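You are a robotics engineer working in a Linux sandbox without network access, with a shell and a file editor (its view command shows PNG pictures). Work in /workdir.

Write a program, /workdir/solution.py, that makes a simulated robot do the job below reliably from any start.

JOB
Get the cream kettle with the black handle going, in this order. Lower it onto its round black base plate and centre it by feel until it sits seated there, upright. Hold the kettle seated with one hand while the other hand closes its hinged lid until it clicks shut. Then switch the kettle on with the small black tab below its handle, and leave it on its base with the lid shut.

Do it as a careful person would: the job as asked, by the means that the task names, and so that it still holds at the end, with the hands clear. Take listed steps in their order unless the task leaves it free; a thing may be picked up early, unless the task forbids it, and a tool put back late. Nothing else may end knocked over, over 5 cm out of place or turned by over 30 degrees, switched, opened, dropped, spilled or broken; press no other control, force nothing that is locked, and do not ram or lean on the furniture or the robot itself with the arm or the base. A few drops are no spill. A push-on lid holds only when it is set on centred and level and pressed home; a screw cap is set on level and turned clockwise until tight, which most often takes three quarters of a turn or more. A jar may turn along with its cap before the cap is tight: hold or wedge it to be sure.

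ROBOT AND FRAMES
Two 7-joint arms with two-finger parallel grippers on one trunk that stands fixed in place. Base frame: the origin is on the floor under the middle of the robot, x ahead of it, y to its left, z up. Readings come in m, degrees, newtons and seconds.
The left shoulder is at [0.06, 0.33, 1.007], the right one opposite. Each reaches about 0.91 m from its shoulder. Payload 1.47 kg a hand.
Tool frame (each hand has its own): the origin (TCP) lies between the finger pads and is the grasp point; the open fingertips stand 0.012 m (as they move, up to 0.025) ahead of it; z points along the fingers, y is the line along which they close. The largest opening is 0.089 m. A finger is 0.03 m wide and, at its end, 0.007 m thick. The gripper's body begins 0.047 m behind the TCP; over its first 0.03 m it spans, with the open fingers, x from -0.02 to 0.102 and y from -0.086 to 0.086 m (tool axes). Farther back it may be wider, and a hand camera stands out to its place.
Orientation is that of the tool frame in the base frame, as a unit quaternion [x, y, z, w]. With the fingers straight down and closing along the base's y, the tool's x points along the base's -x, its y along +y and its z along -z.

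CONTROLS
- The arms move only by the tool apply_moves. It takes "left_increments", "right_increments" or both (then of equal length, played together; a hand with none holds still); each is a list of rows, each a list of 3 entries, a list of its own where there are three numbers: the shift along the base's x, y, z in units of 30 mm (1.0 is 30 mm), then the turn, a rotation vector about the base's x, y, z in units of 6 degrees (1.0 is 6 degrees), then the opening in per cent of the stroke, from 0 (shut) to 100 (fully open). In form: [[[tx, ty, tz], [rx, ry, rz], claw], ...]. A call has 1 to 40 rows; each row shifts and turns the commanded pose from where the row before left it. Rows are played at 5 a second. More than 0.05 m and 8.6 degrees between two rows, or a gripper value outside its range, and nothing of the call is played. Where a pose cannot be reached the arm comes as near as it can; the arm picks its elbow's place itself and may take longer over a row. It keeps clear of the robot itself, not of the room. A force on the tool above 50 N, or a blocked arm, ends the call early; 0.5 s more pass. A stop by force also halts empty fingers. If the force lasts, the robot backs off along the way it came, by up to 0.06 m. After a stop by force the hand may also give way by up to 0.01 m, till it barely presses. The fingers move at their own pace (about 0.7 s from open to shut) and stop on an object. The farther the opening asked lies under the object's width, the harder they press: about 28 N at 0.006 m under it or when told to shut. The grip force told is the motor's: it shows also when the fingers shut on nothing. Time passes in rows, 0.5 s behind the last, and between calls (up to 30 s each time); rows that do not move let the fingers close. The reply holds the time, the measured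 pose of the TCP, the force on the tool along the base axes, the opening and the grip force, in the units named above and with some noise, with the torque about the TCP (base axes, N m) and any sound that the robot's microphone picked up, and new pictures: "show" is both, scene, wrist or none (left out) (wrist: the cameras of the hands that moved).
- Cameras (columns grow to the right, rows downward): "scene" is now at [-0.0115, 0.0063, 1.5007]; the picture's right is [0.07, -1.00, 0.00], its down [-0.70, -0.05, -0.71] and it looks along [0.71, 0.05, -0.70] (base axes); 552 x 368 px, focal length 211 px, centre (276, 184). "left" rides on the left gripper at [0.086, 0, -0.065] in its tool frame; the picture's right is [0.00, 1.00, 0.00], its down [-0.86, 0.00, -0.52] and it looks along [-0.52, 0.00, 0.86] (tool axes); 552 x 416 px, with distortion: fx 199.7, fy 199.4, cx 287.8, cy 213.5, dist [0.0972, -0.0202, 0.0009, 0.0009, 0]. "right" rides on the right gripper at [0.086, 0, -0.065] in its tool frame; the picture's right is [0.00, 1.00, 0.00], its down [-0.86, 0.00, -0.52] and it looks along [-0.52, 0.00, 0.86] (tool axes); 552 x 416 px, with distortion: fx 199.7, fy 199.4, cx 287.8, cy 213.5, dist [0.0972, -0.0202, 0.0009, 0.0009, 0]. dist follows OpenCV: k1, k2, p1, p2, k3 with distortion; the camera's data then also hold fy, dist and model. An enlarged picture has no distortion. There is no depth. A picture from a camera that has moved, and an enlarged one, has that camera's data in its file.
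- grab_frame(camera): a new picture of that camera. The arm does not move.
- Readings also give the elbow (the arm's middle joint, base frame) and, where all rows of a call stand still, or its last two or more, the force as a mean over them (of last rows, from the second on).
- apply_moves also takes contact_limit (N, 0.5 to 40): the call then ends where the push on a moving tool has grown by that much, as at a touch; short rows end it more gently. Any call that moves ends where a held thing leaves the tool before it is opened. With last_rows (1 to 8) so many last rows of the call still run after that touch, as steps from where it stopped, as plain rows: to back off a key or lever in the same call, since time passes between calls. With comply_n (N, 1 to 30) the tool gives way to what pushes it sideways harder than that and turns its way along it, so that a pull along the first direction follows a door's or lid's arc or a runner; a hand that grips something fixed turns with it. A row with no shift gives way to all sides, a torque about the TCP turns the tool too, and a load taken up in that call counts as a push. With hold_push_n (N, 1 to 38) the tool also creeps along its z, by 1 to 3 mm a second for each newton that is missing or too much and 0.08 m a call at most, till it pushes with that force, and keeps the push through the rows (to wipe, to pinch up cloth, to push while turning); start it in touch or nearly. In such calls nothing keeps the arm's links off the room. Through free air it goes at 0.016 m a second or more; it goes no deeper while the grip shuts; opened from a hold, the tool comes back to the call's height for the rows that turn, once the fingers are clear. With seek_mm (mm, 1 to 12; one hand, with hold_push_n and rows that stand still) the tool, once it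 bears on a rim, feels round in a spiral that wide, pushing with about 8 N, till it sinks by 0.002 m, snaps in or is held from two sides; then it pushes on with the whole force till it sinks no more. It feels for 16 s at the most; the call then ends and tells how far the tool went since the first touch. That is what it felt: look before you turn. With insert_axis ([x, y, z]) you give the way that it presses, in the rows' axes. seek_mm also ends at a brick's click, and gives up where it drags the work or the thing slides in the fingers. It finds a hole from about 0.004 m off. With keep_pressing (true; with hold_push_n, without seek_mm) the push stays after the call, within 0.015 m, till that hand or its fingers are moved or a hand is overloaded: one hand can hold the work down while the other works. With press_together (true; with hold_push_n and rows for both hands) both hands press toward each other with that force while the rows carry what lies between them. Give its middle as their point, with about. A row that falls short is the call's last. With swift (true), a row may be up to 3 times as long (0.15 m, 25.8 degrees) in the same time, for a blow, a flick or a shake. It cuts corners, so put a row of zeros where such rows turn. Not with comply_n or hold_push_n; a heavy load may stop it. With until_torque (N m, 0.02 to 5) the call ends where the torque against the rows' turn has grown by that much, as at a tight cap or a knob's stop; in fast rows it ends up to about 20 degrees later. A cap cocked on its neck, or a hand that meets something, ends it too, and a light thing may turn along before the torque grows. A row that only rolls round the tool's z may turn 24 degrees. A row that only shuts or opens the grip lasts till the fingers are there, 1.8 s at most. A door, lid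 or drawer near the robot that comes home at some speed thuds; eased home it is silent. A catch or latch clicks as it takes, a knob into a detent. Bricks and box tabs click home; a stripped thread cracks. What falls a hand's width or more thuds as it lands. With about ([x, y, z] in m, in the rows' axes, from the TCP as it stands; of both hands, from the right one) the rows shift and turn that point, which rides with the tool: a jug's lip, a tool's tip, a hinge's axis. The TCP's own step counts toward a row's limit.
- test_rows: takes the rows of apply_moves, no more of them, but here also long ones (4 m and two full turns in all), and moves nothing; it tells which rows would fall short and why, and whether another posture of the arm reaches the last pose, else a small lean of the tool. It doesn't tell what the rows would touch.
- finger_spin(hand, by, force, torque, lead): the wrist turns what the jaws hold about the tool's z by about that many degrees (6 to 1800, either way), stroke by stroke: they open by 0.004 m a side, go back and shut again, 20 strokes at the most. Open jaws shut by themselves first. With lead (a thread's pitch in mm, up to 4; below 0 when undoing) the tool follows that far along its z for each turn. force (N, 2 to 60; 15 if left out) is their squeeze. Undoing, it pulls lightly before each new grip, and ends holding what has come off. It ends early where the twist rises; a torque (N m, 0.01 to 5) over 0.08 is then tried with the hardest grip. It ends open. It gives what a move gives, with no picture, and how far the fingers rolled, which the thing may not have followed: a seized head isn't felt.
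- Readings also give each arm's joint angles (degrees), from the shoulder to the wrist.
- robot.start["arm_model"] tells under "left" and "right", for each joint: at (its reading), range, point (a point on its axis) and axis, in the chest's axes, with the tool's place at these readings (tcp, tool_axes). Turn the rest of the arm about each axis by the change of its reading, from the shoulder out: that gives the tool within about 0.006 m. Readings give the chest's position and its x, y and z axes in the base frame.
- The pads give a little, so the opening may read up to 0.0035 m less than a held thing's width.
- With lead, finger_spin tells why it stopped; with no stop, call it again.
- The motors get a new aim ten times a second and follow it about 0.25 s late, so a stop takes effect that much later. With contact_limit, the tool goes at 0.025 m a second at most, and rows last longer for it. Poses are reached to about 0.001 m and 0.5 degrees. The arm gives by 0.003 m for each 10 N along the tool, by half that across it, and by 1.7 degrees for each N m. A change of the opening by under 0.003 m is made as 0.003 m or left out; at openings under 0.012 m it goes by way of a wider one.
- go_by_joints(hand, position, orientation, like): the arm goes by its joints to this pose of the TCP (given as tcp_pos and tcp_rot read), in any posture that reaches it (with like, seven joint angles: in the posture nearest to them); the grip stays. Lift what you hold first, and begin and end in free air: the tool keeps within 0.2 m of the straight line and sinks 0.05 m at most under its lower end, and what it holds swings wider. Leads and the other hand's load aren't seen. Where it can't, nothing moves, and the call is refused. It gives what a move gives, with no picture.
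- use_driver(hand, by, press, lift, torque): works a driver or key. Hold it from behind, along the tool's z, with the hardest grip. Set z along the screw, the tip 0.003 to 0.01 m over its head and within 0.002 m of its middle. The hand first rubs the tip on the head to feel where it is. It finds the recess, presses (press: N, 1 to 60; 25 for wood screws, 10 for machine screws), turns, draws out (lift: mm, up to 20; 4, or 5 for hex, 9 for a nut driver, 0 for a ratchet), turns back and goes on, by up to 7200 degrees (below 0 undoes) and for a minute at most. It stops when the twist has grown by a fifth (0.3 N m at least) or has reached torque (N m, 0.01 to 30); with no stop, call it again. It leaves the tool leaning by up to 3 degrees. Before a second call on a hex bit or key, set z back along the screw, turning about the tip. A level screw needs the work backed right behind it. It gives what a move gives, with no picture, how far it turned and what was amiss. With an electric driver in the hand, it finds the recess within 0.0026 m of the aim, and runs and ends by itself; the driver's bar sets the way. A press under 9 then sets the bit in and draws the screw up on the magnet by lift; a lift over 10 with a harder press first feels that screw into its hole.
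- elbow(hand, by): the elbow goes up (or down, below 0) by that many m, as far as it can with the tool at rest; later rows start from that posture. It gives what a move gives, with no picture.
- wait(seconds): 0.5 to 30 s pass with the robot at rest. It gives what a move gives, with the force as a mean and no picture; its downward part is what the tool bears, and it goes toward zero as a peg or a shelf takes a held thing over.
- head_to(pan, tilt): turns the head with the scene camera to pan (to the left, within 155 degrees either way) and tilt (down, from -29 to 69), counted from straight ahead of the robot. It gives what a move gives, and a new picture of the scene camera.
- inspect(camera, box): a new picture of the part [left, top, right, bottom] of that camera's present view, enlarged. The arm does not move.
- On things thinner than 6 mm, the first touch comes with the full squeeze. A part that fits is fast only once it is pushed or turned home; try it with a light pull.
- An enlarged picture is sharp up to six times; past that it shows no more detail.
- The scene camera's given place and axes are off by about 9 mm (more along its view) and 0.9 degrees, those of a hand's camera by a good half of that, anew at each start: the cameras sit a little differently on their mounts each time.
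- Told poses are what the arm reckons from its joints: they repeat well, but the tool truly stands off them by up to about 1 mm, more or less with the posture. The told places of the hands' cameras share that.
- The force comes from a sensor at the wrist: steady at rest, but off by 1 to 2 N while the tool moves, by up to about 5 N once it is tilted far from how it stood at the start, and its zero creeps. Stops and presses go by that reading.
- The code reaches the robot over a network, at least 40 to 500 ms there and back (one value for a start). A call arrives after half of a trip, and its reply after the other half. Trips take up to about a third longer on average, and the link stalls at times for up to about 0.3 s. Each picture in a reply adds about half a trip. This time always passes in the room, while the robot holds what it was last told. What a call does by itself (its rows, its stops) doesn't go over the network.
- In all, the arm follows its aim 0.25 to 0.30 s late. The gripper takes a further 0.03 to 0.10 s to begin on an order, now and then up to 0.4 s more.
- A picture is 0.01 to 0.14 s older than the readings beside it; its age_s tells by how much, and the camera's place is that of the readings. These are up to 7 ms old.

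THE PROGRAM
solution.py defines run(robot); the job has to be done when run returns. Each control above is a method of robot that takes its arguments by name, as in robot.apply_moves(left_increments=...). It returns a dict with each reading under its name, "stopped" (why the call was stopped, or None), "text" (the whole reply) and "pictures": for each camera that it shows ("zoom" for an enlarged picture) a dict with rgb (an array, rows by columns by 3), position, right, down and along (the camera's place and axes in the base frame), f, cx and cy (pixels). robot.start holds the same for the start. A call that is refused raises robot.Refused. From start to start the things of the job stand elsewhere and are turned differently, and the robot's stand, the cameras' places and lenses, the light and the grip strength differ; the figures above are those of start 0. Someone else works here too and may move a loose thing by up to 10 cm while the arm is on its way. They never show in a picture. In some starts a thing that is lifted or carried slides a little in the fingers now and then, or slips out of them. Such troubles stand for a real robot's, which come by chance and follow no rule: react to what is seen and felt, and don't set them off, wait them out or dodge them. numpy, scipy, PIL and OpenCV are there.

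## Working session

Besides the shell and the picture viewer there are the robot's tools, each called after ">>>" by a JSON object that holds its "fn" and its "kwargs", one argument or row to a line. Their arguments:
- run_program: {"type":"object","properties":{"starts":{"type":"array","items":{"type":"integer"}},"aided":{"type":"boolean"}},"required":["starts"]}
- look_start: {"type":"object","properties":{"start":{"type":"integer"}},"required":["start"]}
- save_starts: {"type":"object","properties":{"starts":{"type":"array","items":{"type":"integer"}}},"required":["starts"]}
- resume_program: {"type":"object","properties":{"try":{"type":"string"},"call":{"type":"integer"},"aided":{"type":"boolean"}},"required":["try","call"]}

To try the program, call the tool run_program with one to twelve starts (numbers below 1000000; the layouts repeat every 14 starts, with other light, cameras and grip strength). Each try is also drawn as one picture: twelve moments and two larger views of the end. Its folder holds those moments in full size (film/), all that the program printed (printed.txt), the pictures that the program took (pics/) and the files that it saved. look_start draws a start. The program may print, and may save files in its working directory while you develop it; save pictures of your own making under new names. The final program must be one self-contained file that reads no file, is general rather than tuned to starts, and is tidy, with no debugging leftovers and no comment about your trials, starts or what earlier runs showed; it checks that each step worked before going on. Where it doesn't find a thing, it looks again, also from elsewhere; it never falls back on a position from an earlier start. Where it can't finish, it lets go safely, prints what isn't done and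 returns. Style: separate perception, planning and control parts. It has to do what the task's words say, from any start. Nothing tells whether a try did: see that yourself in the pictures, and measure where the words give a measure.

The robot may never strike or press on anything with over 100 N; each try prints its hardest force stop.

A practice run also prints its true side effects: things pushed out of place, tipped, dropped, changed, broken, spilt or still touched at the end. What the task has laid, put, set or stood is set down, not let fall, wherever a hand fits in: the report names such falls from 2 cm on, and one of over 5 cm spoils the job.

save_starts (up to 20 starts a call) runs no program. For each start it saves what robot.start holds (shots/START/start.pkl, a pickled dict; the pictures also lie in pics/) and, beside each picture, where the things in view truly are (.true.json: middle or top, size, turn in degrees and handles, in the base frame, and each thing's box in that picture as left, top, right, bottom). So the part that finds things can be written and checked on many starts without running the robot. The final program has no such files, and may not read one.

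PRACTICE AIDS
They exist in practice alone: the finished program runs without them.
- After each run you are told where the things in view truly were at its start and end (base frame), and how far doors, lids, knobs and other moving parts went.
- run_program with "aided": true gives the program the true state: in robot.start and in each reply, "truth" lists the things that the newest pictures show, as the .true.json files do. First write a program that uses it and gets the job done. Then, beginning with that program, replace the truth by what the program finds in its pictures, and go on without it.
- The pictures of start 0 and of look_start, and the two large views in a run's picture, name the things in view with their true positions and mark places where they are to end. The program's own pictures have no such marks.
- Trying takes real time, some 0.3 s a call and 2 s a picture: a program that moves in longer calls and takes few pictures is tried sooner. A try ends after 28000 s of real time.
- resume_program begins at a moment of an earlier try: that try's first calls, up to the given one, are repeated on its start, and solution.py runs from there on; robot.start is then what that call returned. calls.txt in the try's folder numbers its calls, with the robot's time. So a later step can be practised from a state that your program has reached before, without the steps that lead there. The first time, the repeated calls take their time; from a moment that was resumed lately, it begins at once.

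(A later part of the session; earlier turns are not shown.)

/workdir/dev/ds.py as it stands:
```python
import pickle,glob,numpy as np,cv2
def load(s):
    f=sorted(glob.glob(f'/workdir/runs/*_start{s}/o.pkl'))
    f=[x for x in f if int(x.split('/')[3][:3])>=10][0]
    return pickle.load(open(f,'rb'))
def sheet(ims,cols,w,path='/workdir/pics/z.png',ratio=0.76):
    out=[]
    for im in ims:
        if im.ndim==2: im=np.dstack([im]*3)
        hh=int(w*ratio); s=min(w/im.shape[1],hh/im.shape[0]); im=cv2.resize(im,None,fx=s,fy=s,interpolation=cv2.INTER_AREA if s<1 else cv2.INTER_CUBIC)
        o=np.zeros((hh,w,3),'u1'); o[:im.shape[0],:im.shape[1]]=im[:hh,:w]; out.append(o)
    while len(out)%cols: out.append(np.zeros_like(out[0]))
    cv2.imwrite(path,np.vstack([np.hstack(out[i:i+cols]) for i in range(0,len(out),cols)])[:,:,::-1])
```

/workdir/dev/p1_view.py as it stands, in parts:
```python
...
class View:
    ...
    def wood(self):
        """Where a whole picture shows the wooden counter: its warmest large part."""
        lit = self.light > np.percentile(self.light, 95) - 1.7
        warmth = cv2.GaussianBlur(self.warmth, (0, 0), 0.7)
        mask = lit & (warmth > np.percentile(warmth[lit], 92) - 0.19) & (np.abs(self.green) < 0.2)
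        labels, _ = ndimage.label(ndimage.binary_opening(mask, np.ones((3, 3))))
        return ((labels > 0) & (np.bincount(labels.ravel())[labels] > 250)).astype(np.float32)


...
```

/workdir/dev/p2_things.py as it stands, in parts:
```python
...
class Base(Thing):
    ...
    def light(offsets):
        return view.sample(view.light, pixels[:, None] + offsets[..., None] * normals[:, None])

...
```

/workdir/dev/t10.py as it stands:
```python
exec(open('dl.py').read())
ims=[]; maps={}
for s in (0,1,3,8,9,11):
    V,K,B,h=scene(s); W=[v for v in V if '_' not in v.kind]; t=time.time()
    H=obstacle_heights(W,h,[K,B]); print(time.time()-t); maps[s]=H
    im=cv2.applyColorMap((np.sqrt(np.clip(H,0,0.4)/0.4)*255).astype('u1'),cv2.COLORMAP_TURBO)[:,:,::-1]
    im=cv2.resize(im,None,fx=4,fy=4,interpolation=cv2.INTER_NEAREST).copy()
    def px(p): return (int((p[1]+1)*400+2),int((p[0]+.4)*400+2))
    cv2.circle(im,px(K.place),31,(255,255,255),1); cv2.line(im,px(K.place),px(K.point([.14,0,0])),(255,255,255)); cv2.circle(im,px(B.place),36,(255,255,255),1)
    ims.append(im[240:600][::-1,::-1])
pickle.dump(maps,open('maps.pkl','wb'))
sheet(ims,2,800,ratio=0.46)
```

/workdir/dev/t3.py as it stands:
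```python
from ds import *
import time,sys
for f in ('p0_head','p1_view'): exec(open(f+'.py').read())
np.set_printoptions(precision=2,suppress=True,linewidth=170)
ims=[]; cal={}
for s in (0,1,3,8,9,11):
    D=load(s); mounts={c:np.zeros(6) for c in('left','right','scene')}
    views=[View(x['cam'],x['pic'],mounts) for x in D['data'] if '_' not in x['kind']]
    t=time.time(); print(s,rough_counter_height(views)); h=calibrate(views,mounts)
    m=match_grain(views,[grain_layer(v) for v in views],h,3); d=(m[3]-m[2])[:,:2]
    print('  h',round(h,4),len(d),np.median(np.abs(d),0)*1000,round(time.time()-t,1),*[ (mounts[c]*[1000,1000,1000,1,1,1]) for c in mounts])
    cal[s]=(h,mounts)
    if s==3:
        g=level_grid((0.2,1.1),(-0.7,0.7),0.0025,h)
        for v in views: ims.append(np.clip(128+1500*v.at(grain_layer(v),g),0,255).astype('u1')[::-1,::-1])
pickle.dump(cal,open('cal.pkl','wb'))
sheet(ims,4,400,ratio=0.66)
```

View /workdir/pics/z.png

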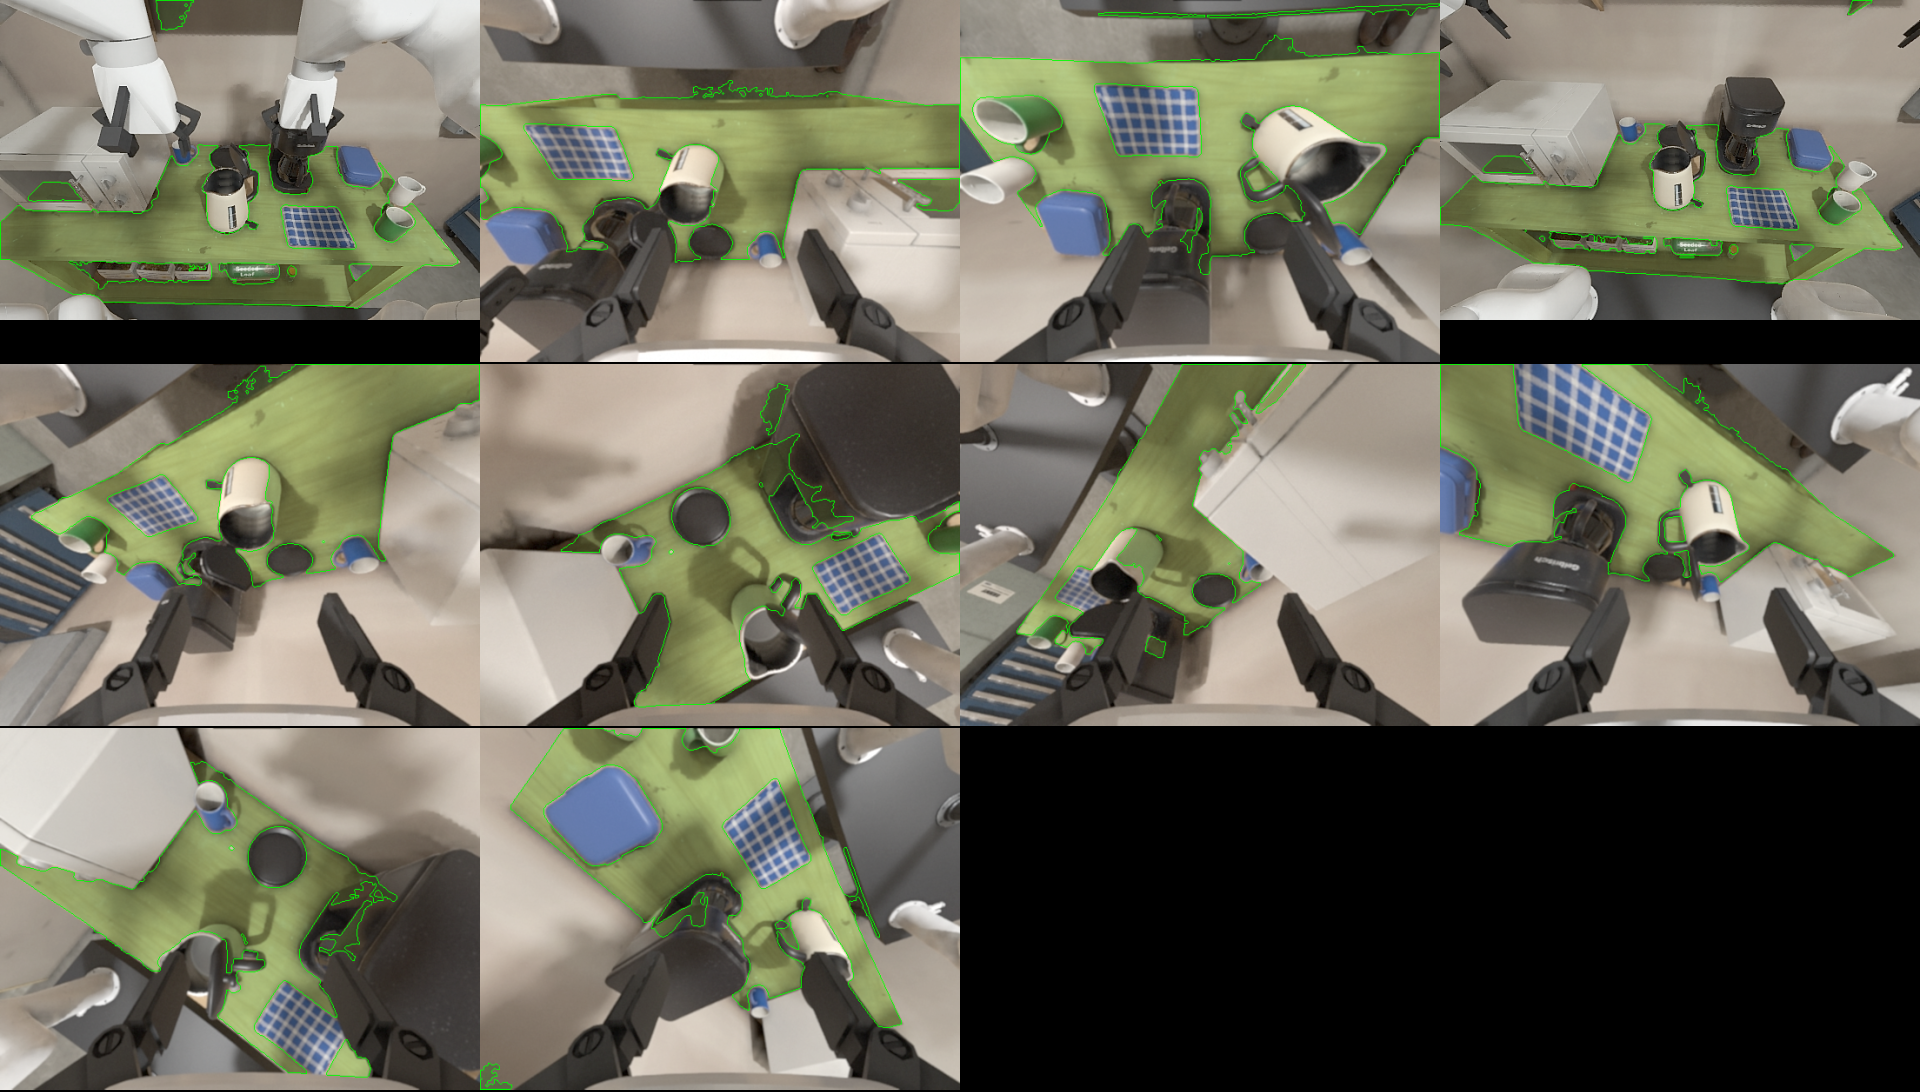

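```bash
cd /workdir/dev; python3 - <<'E'
s=open('p1_view.py').read()
s=s.replace('''        labels, _ = ndimage.label(ndimage.binary_opening(mask, np.ones((3, 3))))
''','''        mask &= self.light > np.percentile(self.light[mask], 70) - 0.85
        labels, _ = ndimage.label(ndimage.binary_opening(mask, np.ones((3, 3))))
''')
open('p1_view.py','w').write(s)
E
python3 t10.py >/dev/null; cp ../pics/z.png ../pics/z1.png; python3 t3.py
```

```text
0 0.8600000000000001
  h 0.8591 2979 [0.86 1.29] 9.3 [ 2.32 -3.99 -0.54 -0.03  0.04  0.02] [ 3.71  2.73 -8.48  0.29 -0.32  0.21] [-0.08  7.94 -3.32 -0.2   0.67 -0.22]
1 0.8500000000000001
  h 0.8604 2685 [1.54 1.51] 8.9 [ 1.23 -0.78  0.12 -0.65  0.45  0.67] [ 0.29 -5.74  5.86 -0.78  0.13  0.08] [  0.07   5.71 -15.01   1.11   0.26   0.37]
3 0.8700000000000001
  h 0.8606 2941 [0.99 1.3 ] 9.7 [ 2.81 -0.03 -4.06  0.39 -0.23  0.05] [ 1.44  1.62 13.62 -0.25  0.   -0.27] [ 2.85  4.16  1.22  0.02 -0.11 -0.01]
8 0.8700000000000001
  h 0.8586 2669 [0.84 1.41] 8.7 [-1.98  3.95  9.44  0.21 -0.27  0.44] [-1.54 -1.61 -8.05  0.15 -0.25  0.11] [3.18 1.46 3.3  0.45 0.43 0.54]
9 0.8800000000000001
  h 0.8588 2650 [0.62 1.22] 8.6 [-2.08 -6.83 -9.6  -0.26 -0.16  0.01] [-4.34 -0.62 -3.55 -0.2  -0.33  0.13] [-0.26 -1.97 -2.22 -1.17  0.41  0.1 ]
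11 0.8700000000000001
  h 0.8606 2650 [0.46 0.98] 9.5 [ 4.3  -1.32  0.77 -0.07 -0.11 -0.08] [ 0.12 -0.4   6.61  0.19  0.13  0.54] [ 0.53  0.81  9.04 -0.58  0.16 -0.05]
```

View /workdir/pics/z1.png

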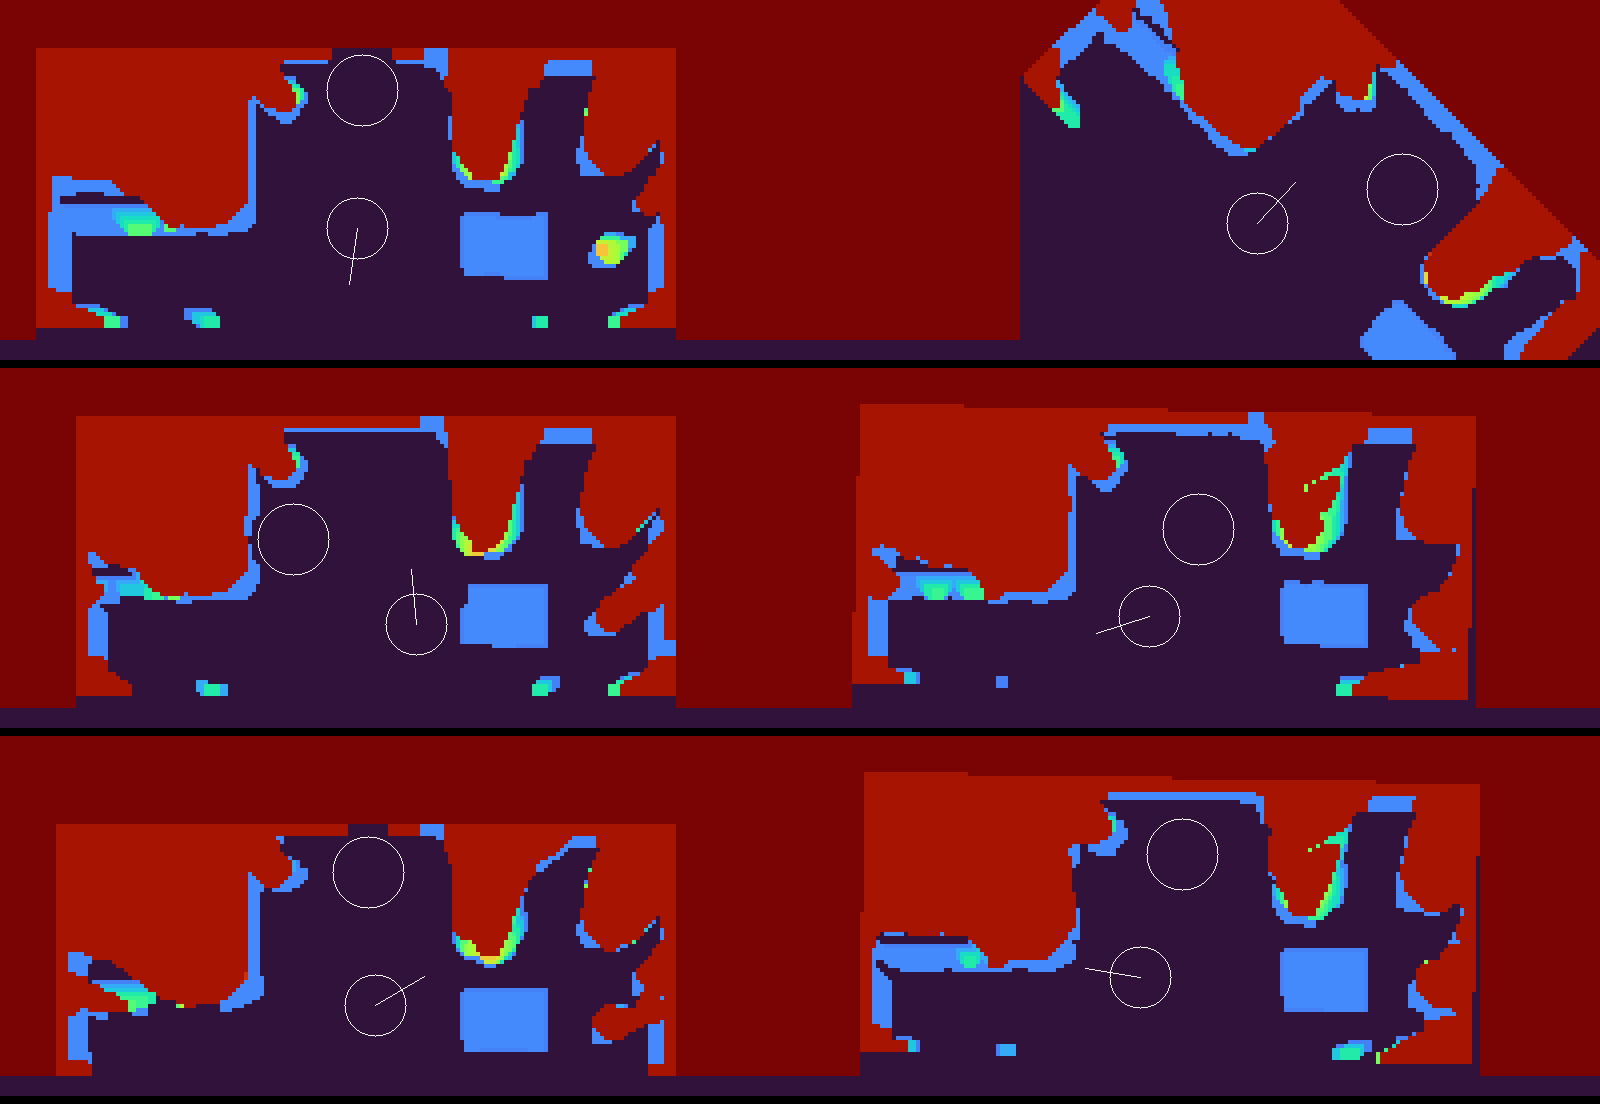

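```bash
cd /workdir; cat dev/e5.py; cut -c1-230 runs/007_start4/printed.txt | head -50; python3 - <<'E'
import pickle,numpy as np
s=pickle.load(open('/workdir/shots/0/start.pkl','rb')); print(s['arm_model']['left']['range']); print(s.keys())
E
```

```text
def kp(ax,psi,u,v,z): return ax+u*heading(psi)+v*heading(psi+90)+UP*z
def tr(c,robot,tag):
    c.note(robot.grab_frame(camera='scene')); k=c.truth['kettle']; b=c.truth['kettle base']; print('   ',tag,k['centre'],k['yaw'],'tilt',k['tilt'],k['foot_top_z'],'base',b.get('centre',b.get('top')),b['yaw'])
def run(robot):
    c=Ctl(robot); h='right'; c.claw[h]=100
    z=heading(6); x=heading(-84); R=Rot.from_rotvec(z*np.radians(5.5)).as_matrix()@np.column_stack([x,np.cross(z,x),z])
    p=c.pose(h)[0]; c.move(h,p,R,turn=2); tr(c,robot,'held')
    B=np.array([0.586,0.257,0.877])
    ax,psi=c.kt(); k=c.truth['kettle']; ax[2]=k['centre'][2]-0.098
    T=p+(B-ax); c.move(h,T+UP*0.02,R,step=0.015); tr(c,robot,'over')
    ax,psi=c.kt(); k=c.truth['kettle']; ax[2]=k['centre'][2]-0.098
    T=c.pose(h)[0]+(B-ax); print('T',T)
    for off in ([0,0],[0,0.004],[0,0.008],[0,-0.008],[0.008,0]):
        O=np.array(off+[0]); c.move(h,T+O+UP*0.015,R,step=0.005); print('offset',off)
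        for dz in (0.009,0.006,0.003,0,-0.003,-0.006,-0.009):
            c.play(h,c.rows(h,T+O+UP*dz,R,step=0.005)+[[[0,0,0],[0,0,0],100]]*3)
            L=c.last; print('  ',dz,np.array(L['right_tcp_pos'])-T,L.get('right_mean force'),L['right_wrist_torque'])
        tr(c,robot,'down')
        c.move(h,T+O+UP*0.015,R,step=0.005); tr(c,robot,'up')
    held [0.487, 0.015, 1.007] -82.0 tilt 2 [0.905, 1.109] base [0.586, 0.257, 0.871] 96.0
    over [0.591, 0.227, 0.992] -82.0 tilt 2 [0.889, 1.094] base [0.586, 0.257, 0.871] 96.0
T [0.6089 0.1675 0.9918]
offset [0, 0]
   0.009 [-0.0004  0.0003  0.0093] [0.6, 1.01, -13.56] [-0.99, -0.31, -0.15]
   0.006 [-0.0002  0.0003  0.0054] [0.57, 0.93, -13.77] [-0.99, -0.26, -0.13]
   0.003 [ 0.0003 -0.0007  0.0031] [0.69, 1.02, -13.44] [-0.99, -0.25, -0.13]
   0 [-0.0004  0.0003  0.0006] [0.63, 1.44, -12.5] [-0.91, -0.26, -0.15]
   -0.003 [ 0.0009 -0.0007  0.0002] [-0.18, 0.72, -8.62] [-0.81, -0.37, -0.15]
   -0.006 [ 0.0012 -0.0016 -0.0003] [-1.03, -1.04, 2.36] [-0.83, -0.27, -0.15]
   -0.009 [ 0.0016 -0.0018 -0.0029] [-0.27, -3.04, 10.32] [-0.98, 0.04, -0.09]
    down [0.587, 0.223, 0.975] -76.0 tilt 1 [0.875, 1.075] base [0.586, 0.257, 0.872] 96.0
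    up [0.586, 0.23, 0.975] -80.0 tilt 1 [0.875, 1.075] base [0.586, 0.257, 0.871] 96.0
offset [0, 0.004]
   0.009 [-0.0003  0.0043  0.0091] [0.86, 0.9, -13.82] [-0.97, -0.28, -0.08]
   0.006 [0.0001 0.0044 0.0062] [0.78, 1.26, -13.49] [-1.0, -0.2, -0.18]
   0.003 [0.0002 0.0038 0.0025] [0.9, 1.23, -13.77] [-0.98, -0.3, -0.19]
   0 [ 0.0001  0.0036 -0.0002] [0.68, 1.18, -13.72] [-0.99, -0.25, -0.18]
   -0.003 [ 0.0001  0.0038 -0.0009] [0.42, 1.14, -10.87] [-0.93, -0.26, -0.21]
   -0.006 [ 0.0002  0.0032 -0.0016] [-0.33, 0.51, -0.43] [-0.81, -0.02, -0.18]
   -0.009 [ 0.0007  0.0031 -0.0048] [0.03, -0.47, 7.83] [-0.69, 0.01, -0.11]
    down [0.587, 0.228, 0.975] -76.0 tilt 1 [0.874, 1.075] base [0.586, 0.257, 0.871] 96.0
    up [0.592, 0.232, 0.979] -84.0 tilt 1 [0.88, 1.079] base [0.586, 0.257, 0.871] 96.0
offset [0, 0.008]
   0.009 [0.0001 0.0084 0.0089] [0.77, 0.81, -13.7] [-1.0, -0.2, -0.1]
   0.006 [-0.0003  0.007   0.0054] [0.77, 1.41, -13.5] [-1.0, -0.17, -0.19]
   0.003 [0.0002 0.0084 0.0041] [0.64, 1.07, -13.57] [-1.01, -0.25, -0.05]
   0 [-0.0005  0.0078 -0.0002] [0.32, 0.13, -12.46] [-0.93, -0.2, -0.1]
   -0.003 [ 0.0004  0.0072 -0.001 ] [0.47, -0.3, -10.38] [-0.84, -0.19, -0.09]
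   -0.006 [ 0.0014  0.0073 -0.0011] [0.74, -1.96, -3.92] [-0.67, -0.05, -0.11]
   -0.009 [ 0.0011  0.0074 -0.0026] [0.97, -1.87, 5.19] [-0.76, -0.03, -0.12]
    down [0.593, 0.233, 0.975] -81.0 tilt 1 [0.874, 1.075] base [0.586, 0.258, 0.871] 96.0
    up [0.59, 0.237, 0.976] -82.0 tilt 1 [0.876, 1.077] base [0.586, 0.259, 0.871] 96.0
offset [0, -0.008]
   0.009 [ 0.0002 -0.0077  0.0091] [0.38, 0.98, -13.79] [-0.99, -0.23, -0.18]
   0.006 [-0.0001 -0.0076  0.0059] [0.69, 0.94, -13.37] [-1.0, -0.17, -0.13]
   0.003 [-0.0003 -0.0085  0.003 ] [0.55, 1.18, -13.52] [-1.0, -0.25, -0.18]
   0 [ 0.0002 -0.0076  0.0009] [-0.13, 1.84, -12.22] [-0.82, -0.17, -0.1]
   -0.003 [ 0.0003 -0.0075  0.    ] [-0.31, 3.89, -8.06] [-0.58, -0.04, -0.14]
   -0.006 [-0.     -0.0076 -0.0018] [-0.02, 4.68, -3.26] [-0.34, -0.02, -0.14]
   -0.009 [ 0.0001 -0.0073 -0.005 ] [-1.17, 4.55, 1.13] [-0.2, 0.04, -0.15]
    down [0.594, 0.219, 0.975] -81.0 tilt 2 [0.874, 1.076] base [0.586, 0.258, 0.872] 96.0
    up [0.595, 0.216, 0.976] -83.0 tilt 1 [0.876, 1.076] base [0.588, 0.253, 0.871] 96.0
offset [0.008, 0]
   0.009 [0.0081 0.0005 0.0089] [0.72, 0.95, -13.38] [-1.01, -0.19, -0.11]
   0.006 [ 0.0082 -0.0003  0.0061] [0.75, 0.96, -13.35] [-1.0, -0.11, -0.12]
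   0.003 [ 0.0078 -0.0005  0.0032] [0.65, 0.97, -13.32] [-0.99, -0.24, -0.15]
   0 [0.0085 0.0002 0.002 ] [-0.38, -0.75, -10.82] [-0.79, -0.16, -0.02]
   -0.003 [ 0.0083 -0.0001  0.001 ] [1.14, 0.52, -2.73] [-0.66, 0.03, -0.11]
   -0.006 [ 0.0085 -0.0007 -0.0026] [0.14, -0.2, 5.16] [-0.81, 0.03, -0.06]
[[-175.0, 175.0], [-116.0, 118.0], [-175.0, 175.0], [-3.0, 181.0], [-175.0, 175.0], [-95.0, 178.0], [-175.0, 175.0]]
dict_keys(['stopped', 'text', 't', 'left_tcp_pos', 'left_tcp_rot', 'left_ft_force', 'left_wrist_torque', 'left_opening', 'left_finger_force', 'left_joint angles', 'left_elbow', 'right_tcp_pos', 'right_tcp_rot', 'right_ft_force', 'right_wrist_torque', 'right_opening', 'right_finger_force', 'right_joint angles', 'right_elbow', 'chest position', 'chest axes', 'head pan, tilt', 'pictures', 'arm_model'])
```

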